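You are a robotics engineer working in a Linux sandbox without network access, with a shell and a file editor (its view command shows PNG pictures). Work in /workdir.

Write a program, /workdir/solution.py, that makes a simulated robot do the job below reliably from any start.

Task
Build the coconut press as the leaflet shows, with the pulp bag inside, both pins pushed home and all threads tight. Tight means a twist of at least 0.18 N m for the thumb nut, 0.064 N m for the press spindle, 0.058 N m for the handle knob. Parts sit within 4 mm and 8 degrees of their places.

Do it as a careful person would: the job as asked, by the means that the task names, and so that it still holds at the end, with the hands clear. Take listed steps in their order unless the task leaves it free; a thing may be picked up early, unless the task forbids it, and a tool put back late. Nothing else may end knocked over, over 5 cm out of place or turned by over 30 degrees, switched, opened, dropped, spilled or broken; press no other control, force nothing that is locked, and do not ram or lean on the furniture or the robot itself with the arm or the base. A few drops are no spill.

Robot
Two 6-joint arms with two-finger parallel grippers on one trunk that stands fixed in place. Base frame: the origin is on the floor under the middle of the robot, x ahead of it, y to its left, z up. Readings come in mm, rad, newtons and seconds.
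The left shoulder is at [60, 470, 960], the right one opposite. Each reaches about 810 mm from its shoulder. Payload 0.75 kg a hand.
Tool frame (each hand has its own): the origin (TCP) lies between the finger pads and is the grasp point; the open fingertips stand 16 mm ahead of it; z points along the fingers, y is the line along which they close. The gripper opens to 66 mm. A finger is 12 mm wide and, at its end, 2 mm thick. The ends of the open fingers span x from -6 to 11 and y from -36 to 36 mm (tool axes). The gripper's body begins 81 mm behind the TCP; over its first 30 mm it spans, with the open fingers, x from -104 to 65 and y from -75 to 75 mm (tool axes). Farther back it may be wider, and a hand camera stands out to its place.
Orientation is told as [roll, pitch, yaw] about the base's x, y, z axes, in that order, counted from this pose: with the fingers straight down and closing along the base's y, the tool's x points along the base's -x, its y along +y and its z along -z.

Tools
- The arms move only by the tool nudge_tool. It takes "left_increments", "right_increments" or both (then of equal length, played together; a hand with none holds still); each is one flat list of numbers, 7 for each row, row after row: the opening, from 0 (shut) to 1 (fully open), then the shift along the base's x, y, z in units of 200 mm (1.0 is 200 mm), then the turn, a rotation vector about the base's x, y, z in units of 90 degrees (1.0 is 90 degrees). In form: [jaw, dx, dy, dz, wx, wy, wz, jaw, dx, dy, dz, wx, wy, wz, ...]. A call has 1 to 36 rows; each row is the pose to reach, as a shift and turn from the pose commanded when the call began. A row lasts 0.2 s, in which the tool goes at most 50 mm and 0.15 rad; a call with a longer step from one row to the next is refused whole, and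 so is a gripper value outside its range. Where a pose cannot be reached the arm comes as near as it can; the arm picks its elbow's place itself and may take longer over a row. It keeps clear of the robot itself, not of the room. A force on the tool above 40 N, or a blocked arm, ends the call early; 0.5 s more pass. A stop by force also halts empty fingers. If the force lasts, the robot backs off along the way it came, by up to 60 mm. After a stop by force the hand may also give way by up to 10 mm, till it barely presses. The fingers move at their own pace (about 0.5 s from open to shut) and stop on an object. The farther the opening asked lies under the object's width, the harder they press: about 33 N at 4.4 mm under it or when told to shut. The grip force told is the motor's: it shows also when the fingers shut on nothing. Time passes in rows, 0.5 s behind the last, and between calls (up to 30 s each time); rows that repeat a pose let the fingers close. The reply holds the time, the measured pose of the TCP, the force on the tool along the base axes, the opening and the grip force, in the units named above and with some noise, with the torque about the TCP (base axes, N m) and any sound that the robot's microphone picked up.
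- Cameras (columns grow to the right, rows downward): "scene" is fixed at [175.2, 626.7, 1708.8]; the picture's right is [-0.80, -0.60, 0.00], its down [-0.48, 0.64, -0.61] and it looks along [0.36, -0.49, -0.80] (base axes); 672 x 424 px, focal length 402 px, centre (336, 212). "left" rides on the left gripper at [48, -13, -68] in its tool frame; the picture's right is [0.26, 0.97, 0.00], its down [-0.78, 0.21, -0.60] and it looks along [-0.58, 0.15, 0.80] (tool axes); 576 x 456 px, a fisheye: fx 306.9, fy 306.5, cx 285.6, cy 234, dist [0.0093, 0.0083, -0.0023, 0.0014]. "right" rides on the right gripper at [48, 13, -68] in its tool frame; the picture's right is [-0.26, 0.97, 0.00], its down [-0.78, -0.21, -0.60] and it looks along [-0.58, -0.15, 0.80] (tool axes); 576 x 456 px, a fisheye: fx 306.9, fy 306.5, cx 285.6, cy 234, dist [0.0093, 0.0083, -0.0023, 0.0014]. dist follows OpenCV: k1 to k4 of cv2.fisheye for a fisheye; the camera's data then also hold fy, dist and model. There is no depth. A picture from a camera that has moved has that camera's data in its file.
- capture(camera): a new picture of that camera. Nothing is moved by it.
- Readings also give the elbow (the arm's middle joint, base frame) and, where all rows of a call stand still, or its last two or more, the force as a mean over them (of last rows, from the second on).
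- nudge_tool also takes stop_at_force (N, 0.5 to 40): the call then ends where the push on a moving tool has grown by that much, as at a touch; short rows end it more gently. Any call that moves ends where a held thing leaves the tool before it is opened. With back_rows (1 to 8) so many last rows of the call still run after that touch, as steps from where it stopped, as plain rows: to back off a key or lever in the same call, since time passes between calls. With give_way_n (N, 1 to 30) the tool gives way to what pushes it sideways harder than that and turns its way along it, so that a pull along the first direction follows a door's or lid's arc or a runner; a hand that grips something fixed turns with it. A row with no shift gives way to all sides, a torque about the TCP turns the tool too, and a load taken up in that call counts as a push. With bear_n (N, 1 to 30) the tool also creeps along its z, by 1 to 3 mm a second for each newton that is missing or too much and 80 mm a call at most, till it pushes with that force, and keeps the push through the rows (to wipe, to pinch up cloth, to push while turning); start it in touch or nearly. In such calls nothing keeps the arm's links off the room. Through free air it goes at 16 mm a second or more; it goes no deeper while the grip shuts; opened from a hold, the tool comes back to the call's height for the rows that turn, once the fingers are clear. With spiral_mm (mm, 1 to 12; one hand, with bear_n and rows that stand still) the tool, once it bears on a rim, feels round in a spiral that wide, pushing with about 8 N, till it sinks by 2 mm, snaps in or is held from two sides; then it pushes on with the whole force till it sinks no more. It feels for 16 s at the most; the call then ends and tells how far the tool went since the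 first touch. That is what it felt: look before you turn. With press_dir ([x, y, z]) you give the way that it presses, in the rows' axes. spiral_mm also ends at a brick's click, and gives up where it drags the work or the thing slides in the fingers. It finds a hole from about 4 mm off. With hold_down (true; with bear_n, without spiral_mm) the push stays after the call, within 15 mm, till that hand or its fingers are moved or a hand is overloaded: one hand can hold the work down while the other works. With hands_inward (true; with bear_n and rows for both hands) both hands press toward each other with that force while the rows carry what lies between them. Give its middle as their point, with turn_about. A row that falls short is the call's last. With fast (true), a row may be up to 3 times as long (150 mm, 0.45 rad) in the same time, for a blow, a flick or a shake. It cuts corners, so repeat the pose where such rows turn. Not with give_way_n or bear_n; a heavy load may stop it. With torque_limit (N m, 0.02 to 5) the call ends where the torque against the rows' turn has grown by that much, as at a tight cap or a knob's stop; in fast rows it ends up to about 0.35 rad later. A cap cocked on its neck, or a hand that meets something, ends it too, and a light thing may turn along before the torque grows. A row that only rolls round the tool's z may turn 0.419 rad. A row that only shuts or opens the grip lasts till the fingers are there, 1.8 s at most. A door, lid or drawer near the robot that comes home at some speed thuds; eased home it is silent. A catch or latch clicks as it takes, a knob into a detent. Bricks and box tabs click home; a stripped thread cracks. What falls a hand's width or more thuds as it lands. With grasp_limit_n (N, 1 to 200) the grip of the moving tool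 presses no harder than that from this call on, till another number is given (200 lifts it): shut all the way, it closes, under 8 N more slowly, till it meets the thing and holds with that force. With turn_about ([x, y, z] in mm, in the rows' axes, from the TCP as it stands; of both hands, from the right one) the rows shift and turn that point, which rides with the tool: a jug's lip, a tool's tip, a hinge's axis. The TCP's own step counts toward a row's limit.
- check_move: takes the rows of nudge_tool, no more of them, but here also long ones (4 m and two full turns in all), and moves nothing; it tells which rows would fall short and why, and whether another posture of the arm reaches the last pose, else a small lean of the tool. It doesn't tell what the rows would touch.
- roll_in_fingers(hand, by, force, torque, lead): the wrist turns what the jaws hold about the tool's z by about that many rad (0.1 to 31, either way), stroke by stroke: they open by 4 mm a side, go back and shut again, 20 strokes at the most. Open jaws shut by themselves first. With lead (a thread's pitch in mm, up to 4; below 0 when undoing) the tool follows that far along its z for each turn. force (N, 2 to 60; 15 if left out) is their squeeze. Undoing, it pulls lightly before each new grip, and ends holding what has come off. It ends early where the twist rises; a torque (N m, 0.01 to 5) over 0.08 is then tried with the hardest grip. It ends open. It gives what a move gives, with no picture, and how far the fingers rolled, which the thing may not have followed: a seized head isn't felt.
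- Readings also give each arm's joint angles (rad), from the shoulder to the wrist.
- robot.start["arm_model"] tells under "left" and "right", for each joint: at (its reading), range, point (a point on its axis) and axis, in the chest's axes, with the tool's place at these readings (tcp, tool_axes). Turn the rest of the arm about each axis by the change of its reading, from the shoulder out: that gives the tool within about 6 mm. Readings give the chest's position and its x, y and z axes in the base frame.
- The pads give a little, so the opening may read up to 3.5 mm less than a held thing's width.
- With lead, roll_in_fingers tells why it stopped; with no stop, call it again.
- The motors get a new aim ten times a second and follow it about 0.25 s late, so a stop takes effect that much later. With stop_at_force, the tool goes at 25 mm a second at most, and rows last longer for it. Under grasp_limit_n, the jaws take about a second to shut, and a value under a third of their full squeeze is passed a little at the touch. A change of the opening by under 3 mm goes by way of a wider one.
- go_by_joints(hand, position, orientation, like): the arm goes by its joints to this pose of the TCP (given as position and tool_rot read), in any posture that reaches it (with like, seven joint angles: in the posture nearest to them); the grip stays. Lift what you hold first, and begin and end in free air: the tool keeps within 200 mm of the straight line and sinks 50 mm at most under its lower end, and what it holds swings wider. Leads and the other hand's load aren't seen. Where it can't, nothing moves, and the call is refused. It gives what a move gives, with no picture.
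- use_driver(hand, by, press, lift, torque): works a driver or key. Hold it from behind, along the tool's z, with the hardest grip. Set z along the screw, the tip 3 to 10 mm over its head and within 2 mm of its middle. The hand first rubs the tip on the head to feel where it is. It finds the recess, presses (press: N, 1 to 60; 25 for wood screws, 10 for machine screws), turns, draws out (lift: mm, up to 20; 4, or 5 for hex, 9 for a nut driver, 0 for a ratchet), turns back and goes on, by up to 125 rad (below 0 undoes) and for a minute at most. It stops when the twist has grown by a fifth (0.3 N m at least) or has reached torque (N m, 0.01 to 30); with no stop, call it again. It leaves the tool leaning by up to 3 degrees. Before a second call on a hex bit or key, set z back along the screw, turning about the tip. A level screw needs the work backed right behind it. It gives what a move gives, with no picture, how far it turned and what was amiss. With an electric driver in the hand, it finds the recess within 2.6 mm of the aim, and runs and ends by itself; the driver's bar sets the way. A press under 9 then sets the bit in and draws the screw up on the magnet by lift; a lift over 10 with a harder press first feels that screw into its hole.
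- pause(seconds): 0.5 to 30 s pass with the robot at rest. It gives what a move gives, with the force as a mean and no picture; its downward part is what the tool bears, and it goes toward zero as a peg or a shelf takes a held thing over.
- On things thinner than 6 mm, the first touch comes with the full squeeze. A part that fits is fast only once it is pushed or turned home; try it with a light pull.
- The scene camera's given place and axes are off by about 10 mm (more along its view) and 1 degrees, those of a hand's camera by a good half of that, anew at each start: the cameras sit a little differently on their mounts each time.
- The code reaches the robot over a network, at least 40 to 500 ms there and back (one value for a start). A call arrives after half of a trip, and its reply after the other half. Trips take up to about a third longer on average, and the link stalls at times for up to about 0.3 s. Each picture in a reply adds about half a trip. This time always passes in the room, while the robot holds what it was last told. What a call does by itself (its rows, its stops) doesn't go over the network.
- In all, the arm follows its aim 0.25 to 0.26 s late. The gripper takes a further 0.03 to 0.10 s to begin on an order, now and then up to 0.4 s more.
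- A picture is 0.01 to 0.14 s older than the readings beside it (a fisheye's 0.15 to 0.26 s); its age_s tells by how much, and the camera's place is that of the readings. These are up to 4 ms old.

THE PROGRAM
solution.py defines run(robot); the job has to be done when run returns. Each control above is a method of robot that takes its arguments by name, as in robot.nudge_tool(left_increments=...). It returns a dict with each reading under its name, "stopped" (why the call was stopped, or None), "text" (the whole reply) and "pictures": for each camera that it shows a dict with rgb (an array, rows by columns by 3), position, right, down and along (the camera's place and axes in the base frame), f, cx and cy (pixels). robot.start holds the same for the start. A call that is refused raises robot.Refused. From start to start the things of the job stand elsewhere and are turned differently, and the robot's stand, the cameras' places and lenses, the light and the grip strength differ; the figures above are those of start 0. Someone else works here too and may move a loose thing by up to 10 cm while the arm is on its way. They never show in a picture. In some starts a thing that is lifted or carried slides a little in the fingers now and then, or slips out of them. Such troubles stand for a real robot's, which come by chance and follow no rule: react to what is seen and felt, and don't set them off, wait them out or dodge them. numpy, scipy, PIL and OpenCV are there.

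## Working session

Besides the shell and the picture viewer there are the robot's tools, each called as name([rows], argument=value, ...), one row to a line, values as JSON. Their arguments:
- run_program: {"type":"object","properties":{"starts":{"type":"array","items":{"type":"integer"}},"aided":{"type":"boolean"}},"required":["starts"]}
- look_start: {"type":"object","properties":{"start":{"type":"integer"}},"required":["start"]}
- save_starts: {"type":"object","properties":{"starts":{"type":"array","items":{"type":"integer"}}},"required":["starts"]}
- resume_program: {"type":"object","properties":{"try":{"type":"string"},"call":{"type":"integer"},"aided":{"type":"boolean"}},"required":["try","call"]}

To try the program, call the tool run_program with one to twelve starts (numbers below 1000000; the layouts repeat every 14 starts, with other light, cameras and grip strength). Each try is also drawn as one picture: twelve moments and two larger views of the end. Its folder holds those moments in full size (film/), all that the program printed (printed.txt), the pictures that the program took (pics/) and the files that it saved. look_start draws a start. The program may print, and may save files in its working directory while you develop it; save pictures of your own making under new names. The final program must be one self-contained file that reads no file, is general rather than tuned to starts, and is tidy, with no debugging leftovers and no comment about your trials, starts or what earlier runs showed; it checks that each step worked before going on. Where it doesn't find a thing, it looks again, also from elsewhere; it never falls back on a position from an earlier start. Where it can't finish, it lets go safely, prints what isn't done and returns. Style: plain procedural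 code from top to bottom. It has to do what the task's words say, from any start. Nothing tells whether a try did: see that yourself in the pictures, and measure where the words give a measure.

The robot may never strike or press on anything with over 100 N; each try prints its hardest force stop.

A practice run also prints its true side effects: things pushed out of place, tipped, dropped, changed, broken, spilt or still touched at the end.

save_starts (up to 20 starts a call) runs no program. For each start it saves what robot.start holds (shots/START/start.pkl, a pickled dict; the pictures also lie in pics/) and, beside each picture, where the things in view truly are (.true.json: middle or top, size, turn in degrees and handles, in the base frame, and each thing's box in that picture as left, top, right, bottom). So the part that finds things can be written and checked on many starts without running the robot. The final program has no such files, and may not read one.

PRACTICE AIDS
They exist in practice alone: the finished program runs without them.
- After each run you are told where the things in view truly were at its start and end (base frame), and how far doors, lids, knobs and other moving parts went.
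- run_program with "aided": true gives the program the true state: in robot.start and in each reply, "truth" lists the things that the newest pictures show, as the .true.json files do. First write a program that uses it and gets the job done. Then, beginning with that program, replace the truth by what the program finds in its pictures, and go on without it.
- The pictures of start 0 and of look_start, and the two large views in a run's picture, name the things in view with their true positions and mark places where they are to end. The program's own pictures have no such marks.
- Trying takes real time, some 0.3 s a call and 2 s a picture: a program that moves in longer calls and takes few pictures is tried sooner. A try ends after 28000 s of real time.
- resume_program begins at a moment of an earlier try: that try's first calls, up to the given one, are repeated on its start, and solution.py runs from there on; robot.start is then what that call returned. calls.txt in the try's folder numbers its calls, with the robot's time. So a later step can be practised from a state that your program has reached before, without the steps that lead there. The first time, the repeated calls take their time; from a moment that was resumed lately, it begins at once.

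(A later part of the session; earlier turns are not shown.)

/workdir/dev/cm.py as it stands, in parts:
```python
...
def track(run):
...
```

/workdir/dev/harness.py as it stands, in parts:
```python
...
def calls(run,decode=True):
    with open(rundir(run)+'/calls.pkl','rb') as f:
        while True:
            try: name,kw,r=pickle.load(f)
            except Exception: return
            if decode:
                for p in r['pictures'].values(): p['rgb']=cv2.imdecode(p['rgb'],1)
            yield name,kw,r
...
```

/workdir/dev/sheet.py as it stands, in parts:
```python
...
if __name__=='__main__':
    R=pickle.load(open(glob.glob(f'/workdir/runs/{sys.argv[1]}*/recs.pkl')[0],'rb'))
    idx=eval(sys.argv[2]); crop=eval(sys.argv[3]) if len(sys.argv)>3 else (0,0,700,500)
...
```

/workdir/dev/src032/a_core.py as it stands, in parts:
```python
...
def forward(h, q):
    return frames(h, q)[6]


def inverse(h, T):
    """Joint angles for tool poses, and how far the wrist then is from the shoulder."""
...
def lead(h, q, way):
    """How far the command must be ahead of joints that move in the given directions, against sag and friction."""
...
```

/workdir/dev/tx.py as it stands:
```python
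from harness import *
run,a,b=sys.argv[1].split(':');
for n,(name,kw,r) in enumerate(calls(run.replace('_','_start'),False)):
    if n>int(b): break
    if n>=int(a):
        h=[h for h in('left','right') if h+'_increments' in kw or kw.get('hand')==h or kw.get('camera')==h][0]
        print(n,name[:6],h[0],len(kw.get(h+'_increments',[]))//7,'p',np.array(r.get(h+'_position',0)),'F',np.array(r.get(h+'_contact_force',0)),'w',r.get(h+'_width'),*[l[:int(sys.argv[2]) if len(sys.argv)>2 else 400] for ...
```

View /workdir/pics/a.png

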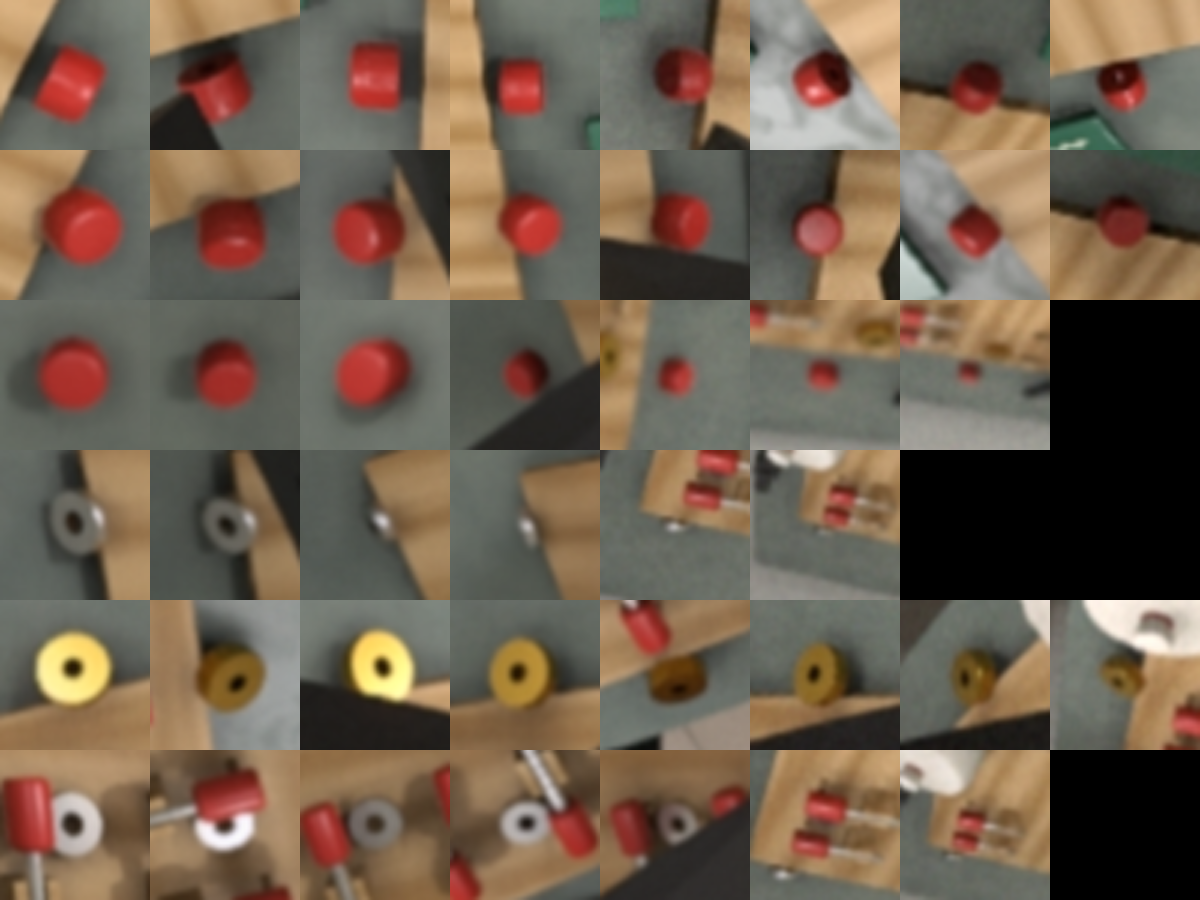

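```bash
cd /workdir/dev; grep -E "^3(2[3-9]|3[0-9]|7[0-9]|8[0-9]) " ../runs/032_start57/log.txt | grep -v "trim\|fingers\|saw base\|saw board" | cut -c1-140; python v.py 032_57:328,331,339,374,377,382,386,706,711; cat q.py; python tx.py 032_57:377:384 | cut -c1-220
```

```text
323 751   saw column 2 0.89 chi 0 [0.3 0.  0.4] [-0.2 -0.3  0.1]
323 751 PLACED column 2 1.03 -1.29 0.33
323 751 CHECKPOINT pin 1 cpu 110.31
323 751 grasp pin 1 [('left', inf, 140), ('right', 5.1, 35)]
323 751 PLAN pin 1 5.10 pick
328 770   saw rack 0.92 chi 2 [-0.  -0.7  0.9] [-0.1 -0.2 -0.1]
328 770   saw pin 1 0.90 chi 0 [ 0.1 -0.   0.3] [-0.  -1.2 -0.4]
331 773   saw rack 0.71 chi 0 [0.  0.1 0.4] [ 0.1 -0.1 -0. ]
331 773   saw pin 1 0.88 chi 0 [ 0.2 -0.2 -0.4] [-0.   0.  -0.1]
337 782 grip pin 1 14.80 16 [-0.6 -0.  -0.3]
339 786   saw rack 0.93 chi 1 [ 0.1 -0.9  0.4] [-0.1 -0.1 -0. ]
339 786   saw pin 1 0.72 chi 1 [-0.3  0.4  1.5] [-0.   0.1 -0. ]
339 786   saw pin 1 0.75 chi 1 [-1.9 -0.3 -1.1] [-0.1  2.9 -0.8]
370 841   saw pin 1 0.65 chi 0 [-0.3  0.1  0.1] [ 0.1 -0.3 -0.1]
370 841   saw pin 1 0.88 chi 1 [-2.7  0.3  0.8] [-0.  -0.2  0.2]
370 841 PLACED pin 1 0.73 2.39 2.52
370 841 CHECKPOINT pin 2 cpu 112.72
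370 841 grasp pin 2 [('left', inf, 140), ('right', 3.0, 80)]
370 841 PLAN pin 2 3.03 pick
375 857   saw rack 0.89 chi 2 [-1.6  1.1 -0.3] [0.1 0.1 0.2]
375 857   saw pin 2 0.86 chi 0 [ 0.8 -0.5 -0. ] [-0.  -0.7 -0.5]
378 861   saw rack 0.88 chi 1 [-0.5  0.3  0.1] [0.  0.  0.1]
378 861   saw pin 2 0.82 chi 0 [-0.2  0.1  0.1] [ 0.  -0.1 -0.1]
380 865 grip pin 2 15.70 16 [ 0.1  0.  -0.3]
382 868   saw rack 0.04 chi 0 [-0.  0.  0.] [0. 0. 0.]
382 868   saw pin 2 0.53 chi 2 [ 1.2  0.5 -3. ] [0.1 2.4 0.3]
382 868   saw pin 2 0.82 chi 2 [-0.1  4.2 -8. ] [0.1 6.7 3.4]
386 887   saw pin 2 0.73 chi 0 [-0.1  0.4 -1. ] [-0.1  1.   0.3]
386 887   saw pin 2 0.70 chi 0 [-0.   0.1 -0.2] [-0.1  0.2  0.1]
389 895   saw rack 0.61 chi 0 [0.4 0.2 0.2] [ 0. -0.  0.]
389 895   saw pin 2 0.80 chi 0 [-0.2 -0.1 -0.1] [0.  0.2 0.1]
389 895   saw column 2 0.76 chi 0 [ 0.   0.  -0.1] [ 0.  -0.   0.2]
"""q.py run a b : joint readings and forces of the calls"""
from harness import *
for arg in sys.argv[1:]:
  run,a,b=arg.split(':');run=run.replace('_','_start');a,b=int(a),int(b);n0=int(open(rundir(run)+'/n0').read());print(run)
  for n,(name,kw,r) in enumerate(calls(run,False),n0):
    if n>b: break
    if a<=n and name!='capture':
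        h=kw.get('hand') or [k for k in kw if 'incr' in k][0].split('_')[0]
        print(n,name[:5],h[0],len(kw.get(h+'_increments',[]))//7,np.int32(r[h+'_position']),' '.join('%.2f'%x for x in np.delete(r[h+'_joint angles'],2)),'F',np.int32(r[h+'_contact_force']),'w',r[h+'_width'],(r['stopped'] or '')[:18],*[l[50:190] for l in r['text'].split('\n') if 'out of reach' in l])
377 nudge_ r 7 p [ 371.6 -323.3  787.1] F [-1.2  1.4 -2.8] w 28.7
378 captur r 0 p 0 F 0 w None
379 nudge_ r 8 p [ 373.9 -314.8  772.6] F [ 1.8  0.5 -2.6] w 28.7
380 nudge_ r 2 p [ 374.1 -315.6  772.6] F [ 2.1 -2.4 -0.2] w 15.7
381 nudge_ r 12 p [ 372.7 -317.3  811.9] F [ 4.   0.2 -5.2] w 14.8
382 captur r 0 p 0 F 0 w None
383 nudge_ r 36 p [ 371.7 -241.9  860.1] F [-8.2 -5.2  1.8] w 14.8
384 nudge_ r 36 p [347.5 -78.2 833.9] F [ -5.6 -10.3   3.1] w 14.8
```

View /workdir/pics/a.png

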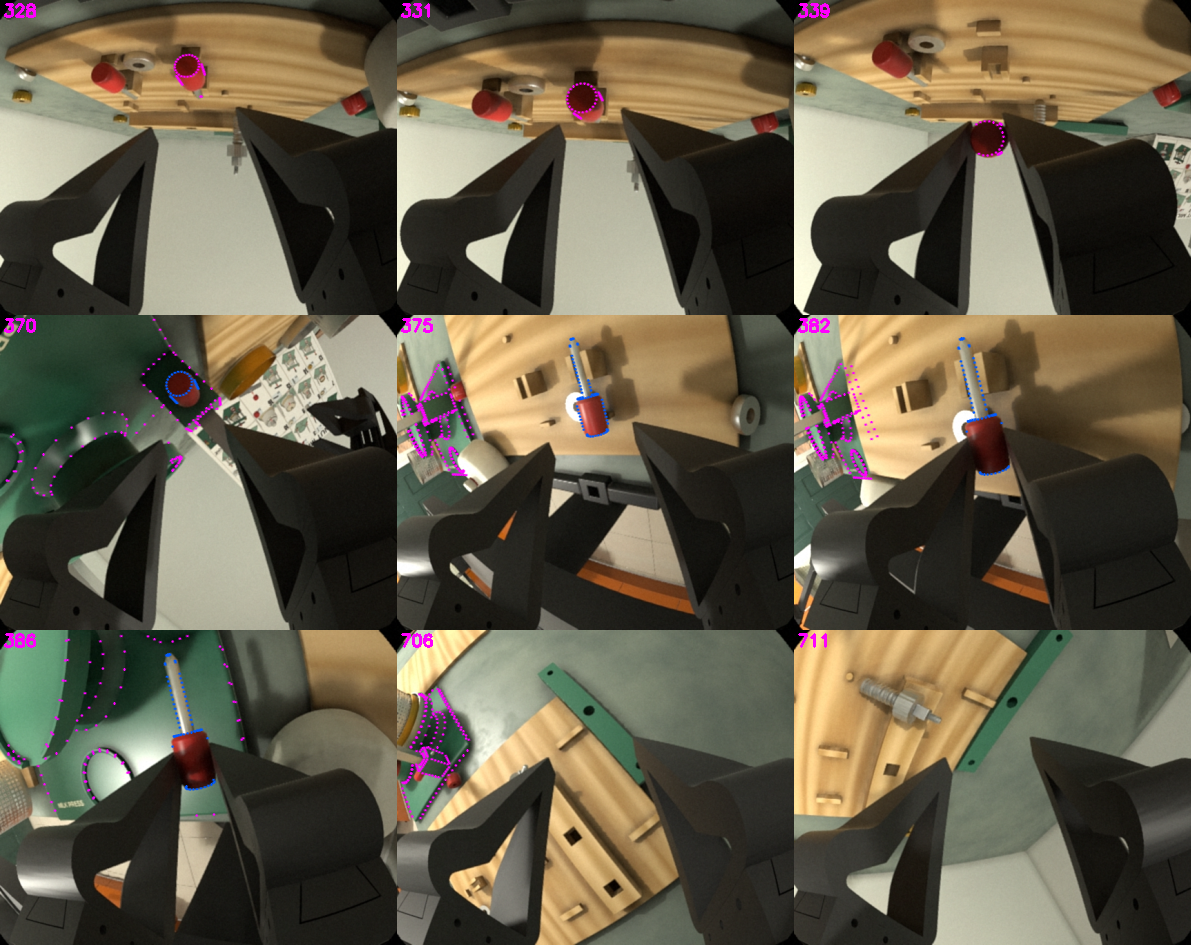

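```bash
cd /workdir/dev; cat > mv.py <<'E'
"""things that moved while another was being handled"""
from harness import *
for d in sorted(glob.glob(f'/workdir/runs/{sys.argv[1]}*')):
    run=os.path.basename(d);ev=[(int(l.split()[0]),l.split()[3]) for l in open(d+'/log.txt') if re.match(r'\d+ \d+ (grip|DRAW|DRAG)',l)]
    cks=[(int(l.split()[0]),l.split()[3]) for l in open(d+'/log.txt') if 'CHECKPOINT' in l]
    known={};o=[]
    for n,(name,kw,r) in enumerate(calls(run,False)):
        if name!='capture': continue
        for x in r['truth']:
            k=x['name'].split()[-1];c=np.array(x['centre']);L=known.setdefault(k,[])
            if n<88: L.append((n,c,x['tilt']));continue
            if L:
                m,c0,t0=min(L[::-1][:12],key=lambda e:np.linalg.norm(e[1]-c))
                handled=any(e[1]==k and m-90<=e[0]<=n for e in ev) or (k=='base' and [t for i,t in cks if i<n][-1]=='drag')
                if (np.linalg.norm(c-c0)>3.5 or abs(x['tilt']-t0)>3) and not handled: o.append('%d(%s):%s%s t%d'%(n,[t for i,t in cks if i<n][-1:],k,np.int32(c-c0),x['tilt']))
            L.append((n,c,x['tilt']))
    print(run[-2:],re.sub(r"[ ]+",' ',' '.join(o).replace("['",'').replace("']",''))[:int((sys.argv[2:] or [500])[0])])
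E
python mv.py 030 > /tmp/o1 & python mv.py 032 700; wait; cat /tmp/o1; grep -A3 -E "grip (pin|column)" ../runs/03[02]*/log.txt | grep "saw rack" | awk '$5<0.6' | cut -c9-110
```

```text
50 364(cup):cup[15 59 0] t0 446(pan):washer[155 68 0] t0 505(barrel):washer[155 68 0] t0
030_start36/log.txt-326 749   saw rack 0.42 chi 0 [-0.2 -0.1  0. ] [-0.  0.  0.]
030_start36/log.txt-387 861   saw rack 0.46 chi 1 [-0.3 -0.7 -0.3] [-0.1  0.1  0. ]
030_start39/log.txt-313 753   saw rack 0.27 chi 0 [ 0.   0.2 -0.2] [0. 0. 0.]
030_start42/log.txt-511 1087   saw rack 0.17 chi 0 [-0. -0. -0.] [-0.  0.  0.]
030_start52/log.txt-379 879   saw rack 0.57 chi 2 [-0.1 -1.6 -0.3] [-0.2  0.1 -0.1]
032_start57/log.txt-382 868   saw rack 0.04 chi 0 [-0.  0.  0.] [0. 0. 0.]
032_start69/log.txt-306 707   saw rack 0.49 chi 1 [-0.4 -1.  -0.5] [-0.1  0.1 -0.1]Traceback (most recent call last):
  File "/workdir/dev/mv.py", line 14, in <module>
    handled=any(e[1]==k and m-90<=e[0]<=n for e in ev) or (k=='base' and [t for i,t in cks if i<n][-1]=='drag')
                                                                         ~~~~~~~~~~~~~~~~~~~~~~~~~^^^^
IndexError: list index out of range
Traceback (most recent call last):
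  File "/workdir/dev/mv.py", line 14, in <module>
    handled=any(e[1]==k and m-90<=e[0]<=n for e in ev) or (k=='base' and [t for i,t in cks if i<n][-1]=='drag')
                                                                         ~~~~~~~~~~~~~~~~~~~~~~~~~^^^^
IndexError: list index out of range
```

```bash
cd /workdir/dev; sed -i "s/if i<n\]\[-1\]=='drag')/if i<n][-1:]==['drag'])/; s/L\[::-1\]\[:12\]/L[::-1][:60]/" mv.py; python mv.py 030 > /tmp/o1 & python mv.py 032 700; wait; cat /tmp/o1; python v.py 030_36:326,387 030_39:313 030_42:511 030_52:379 032_69:306
```

```text
50 364(cup):cup[15 59 0] t0
53 
57 382(pin):washer[ 0 2 -7] t0 382(pin):washer[-3 2 35] t7 382(pin):bag[-28 6 9] t52 386(pin):washer[-4 1 4] t1 386(pin):bag[-7 5 0] t14 389(pin):spindle[ 14 10 -11] t52
65 
68 121(drag):nut[-261 -27 10] t0 683(disc):bag[ 4 -5 0] t0
69 306(pin):bag[-2 -3 0] t0 536(dish):barrel[ 2 97 0] t0
36 142(drag):nut[ 2 -210 2] t18
39 
42 514(pin):nut[-3 -2 0] t0 553(cup):barrel[-25 55 0] t0 929(bar):washer[-28 -8 0] t0 929(bar):nut[-21 -7 0] t0 932(bar):handle[-27 -4 0] t0
43 299(pin):washer[ 0 -1 0] t50
44 
45 154(drag):handle[-2 -4 0] t0
46 106(drag):pan[-4 7 0] t0 106(drag):dish[-1 8 0] t0 106(drag):barrel[0 6 0] t0 106(drag):disc[-4 6 0] t10
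48 
51 178(drag):nut[-7 -3 0] t0 200(drag):nut[-7 1 0] t0 982(screw):base[ 4 -2 0] t0 982(screw):column[ 3 -5 0] t1 982(screw):pin[ 4 -6 0] t88 982(screw):column[4 1 0] t0 982(screw):pin[4 1 0] t88 982(screw):washer[ 2 -4 0] t0 982(screw):pan[ 4 -1 0] t0 982(screw):dish[ 4 -2 0] t0 982(screw):barrel[ 4 -2 0] t0 982(screw):disc[ 4 -2 0] t0 982(screw):bar[ 3 -2 0] t0 997(screw):base[ 3 -2 0] t0 997(screw):column[ 4 -4 0] t1 997(screw):pin[ 3 -4 0] t88 997(screw):washer[4 1 0] t0 997(screw):column[4 1 0] 
52 
54 127(drag):nut[-261 -27 10] t0 317(pin):nut[-3 -3 0] t0
55 
```

View /workdir/pics/a.png

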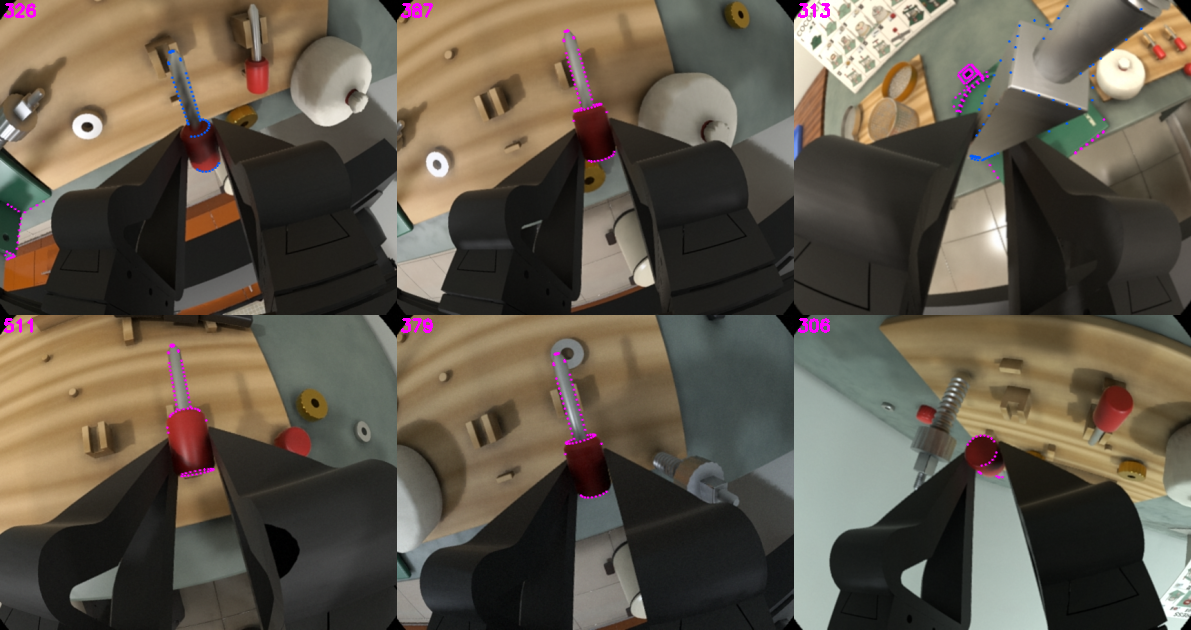

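```bash
cd /workdir/dev; cat > /tmp/s7.py <<'E'
import sys;sys.path.insert(0,'/workdir/dev')
from cm import *
rows=[]
for run in sys.argv[1:]:
    for S,n,h,name,Q,old,q,r in track(run):
        if len(Q)==3:
            far=S.inverse(h,S.forward(h,q))[1];rest=Q[-1]-q-S.lead(h,q,0);rows.append((far,abs(rest[2])*1e3,abs(q-old)[4]*1e3,q[4]))
rows=np.array(rows)
for a,b in zip([0,500,550,570,578,582,585,588,591],[500,550,570,578,582,585,588,591,606]):
    m=(rows[:,0]>=a)&(rows[:,0]<b)
    if m.any(): print(a,m.sum(),np.percentile(rows[m,1],(50,90)),np.percentile(rows[m,2],(50,90)))
E
python /tmp/s7.py 032_50 032_53 032_57 030_42 > /tmp/o1 & python /tmp/s7.py 032_65 032_68 032_69 030_36 030_39; wait; echo; cat /tmp/o1; ./L 032_50 900 935 | cut -c1-120; awk '$1>=1680 && $1<=1700' ../runs/032_start50/log.txt | grep -v "saw [rbf]" | cut -c1-110
```

```text
0 225 [2.1 6.2] [1.1 4.1]
500 359 [3.3 8.6] [2.3 7.1]
550 317 [ 3.5 10.5] [2.6 8.6]
570 240 [3.6 9.9] [2.5 7.3]
578 58 [ 3.1 10.1] [2.5 6.4]
582 5 [ 5.4 15. ] [ 6.9 50. ]
585 8 [5.  9.6] [2.8 9.9]
588 43 [ 5.1 11.8] [3.6 9.1]
591 216 [ 5.7 13.1] [4. 9.]

0 124 [3. 6.] [1.4 4.8]
500 249 [2.8 7.7] [2.7 8.1]
550 359 [ 3.7 10.6] [3.1 8.2]
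570 395 [ 6.8 15.1] [2.6 7.1]
578 153 [ 7.6 17.6] [3.2 8.2]
582 49 [ 7.1 17.2] [ 3.6 10.7]
585 8 [ 4.4 14.2] [ 5.  12.4]
588 26 [ 8. 18.] [ 6.1 11. ]
591 279 [16.6 41.6] [ 5.2 14.7]
900 trim [-2.5 -1.6 -1.3] [0. -0. -0.]
901 trim [-2.8 -1.3 -3.2] [0. -0. 0.]
902 trim [-2.6 -1.5 -1.9] [0. -0. 0.]
903 trim [-1.8 -1.2 -0.1] [-0. -0. 0.]
905 step 1.57 -0.05 [-0.2 0.5 1.8] 0.13 26.20
905 stroke [524.1 -47.9 188.5] 5.61 90.00 24.68
908 saw base 0.64 chi 0 [-0.1 0.2 0.1] [0. 0. -0.]
908 saw base 0.75 chi 0 [-0. 0.6 0.] [0. 0. 0.]
908 saw bar 0.91 chi 0 [0.1 -0.2 -0.] [0. 0. 0.]
908 saw nut 1 0.86 chi 0 [-0.4 -0.2 0.2] [-0.1 -0.4 -0.]
908 trim [-0.8 1.8 -2.] [0. -0. -0.]
909 trim [-0.9 -0.8 -3.6] [0. -0. 0.]
910 trim [-1. -0.4 -2.4] [0. -0. -0.]
911 trim [-0.9 -0.8 -3.2] [0. -0. -0.]
912 trim [0. -0.2 0.4] [0. -0. -0.]
914 step 1.57 -0.02 [-0.5 0.7 0.5] 0.04 27.40
914 stroke [523.8 -47.7 188.4] 5.47 90.00 23.11
917 saw base 0.72 chi 0 [0.1 0.1 0.] [0. -0. -0.]
917 saw base 0.72 chi 0 [0.1 0.3 0.] [0. 0. 0.]
917 saw base 0.74 chi 0 [0.2 0.6 -0.] [0. 0. -0.]
917 saw bar 0.93 chi 0 [0.1 -0.1 -0.1] [0. 0. 0.]
917 saw nut 1 0.85 chi 0 [0.3 -0.2 0.1] [-0.1 -0.2 -0.]
917 trim [-0. 0.9 -1.6] [0. -0. -0.]
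918 trim [-0.9 -1.3 -6.2] [0. -0. -0.]
919 trim [-1.8 -2.1 -3.5] [-0. -0. 0.]
920 trim [-2.4 -1.4 -3.1] [0. -0. -0.]
921 trim [-3. -1.3 -3.] [0. -0. -0.]
922 trim [-1.9 -1.5 -2.] [-0. -0. 0.]
923 trim [-0.7 -0. 1.4] [0. 0. 0.]
925 step 1.57 -0.03 [-0.9 0.1 -0.6] -0.09 26.20
925 stroke [524.1 -47.8 188.2] 5.27 90.00 21.54
928 saw base 0.63 chi 0 [-0.1 -0.1 -0.1] [-0. 0. 0.]
928 saw base 0.69 chi 0 [-0.2 -0.6 -0.1] [-0. 0. 0.]
928 saw base 0.53 chi 0 [0.6 -1.5 -0.] [-0. -0. -0.4]
928 saw bar 0.91 chi 0 [-0. -0. 0.1] [0. -0. -0.]
928 saw nut 1 0.82 chi 0 [0. -0.4 0.1] [-0.1 -0.3 -0.]
928 trim [-0.1 1.3 -4.1] [0. 0. -0.]
929 trim [-0.6 -0.2 -3.1] [0. -0. -0.]
930 trim [-1.8 -0.7 -4.6] [0. -0. 0.]
931 trim [-1.8 -1.2 -5.1] [0. -0. -0.]
932 trim [-1.4 -1.2 -2.9] [0. -0. -0.]
933 trim [-0.9 -1. -2.9] [0. -0. -0.]
934 trim [-1.4 -1. -3.2] [0. -0. -0.]
935 trim [-1. -1. -2.4] [-0. -0. 0.]
1681 3814     step 2.36 -0.05 [ 1.  -0.4  3.1] -0.15 23.40
1681 3814   stroke [430.8 -32.3 232.3] 4.93 135.00 28.87
1684 3821   saw knob 0.81 chi 0 [ 0.2 -0.1 -0. ] [-0.1 -0.3 -0. ]
1684 3821   trim [ 1.2  1.  -1.4] [0. 0. 0.]
1685 3824   trim [ 0.3  0.2 -2.6] [ 0. -0. -0.]
1686 3825   trim [ 0.3  0.3 -2.1] [ 0. -0. -0.]
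1688 3832     step 2.36 -0.07 [ 1.2 -0.9  2.8] -0.01 23.00
1688 3832   stroke [431.  -32.4 231.9] 4.59 135.00 26.52
1691 3839   saw knob 0.80 chi 0 [0.2 0.1 0. ] [ 0.1 -0.3 -0. ]
1691 3839   trim [ 1.3  1.  -1.3] [ 0.  0. -0.]
1692 3842   trim [ 0.7 -0.5 -2.7] [ 0. -0. -0.]
1693 3843   trim [ 0.4 -0.5 -2. ] [ 0. -0.  0.]
1695 3850     step 2.36 -0.03 [ 1.4 -1.5  2.7] -0.18 23.00
1695 3850   stroke [431.1 -32.4 231.6] 4.24 135.00 24.16
1698 3858   saw knob 0.85 chi 0 [-0.2 -0.1  0. ] [-0.   0.3 -0. ]
1698 3858   trim [ 0.9  1.2 -1.6] [ 0. -0.  0.]
1699 3860   trim [ 0.2 -0.7 -1.5] [ 0.  0. -0.]
```

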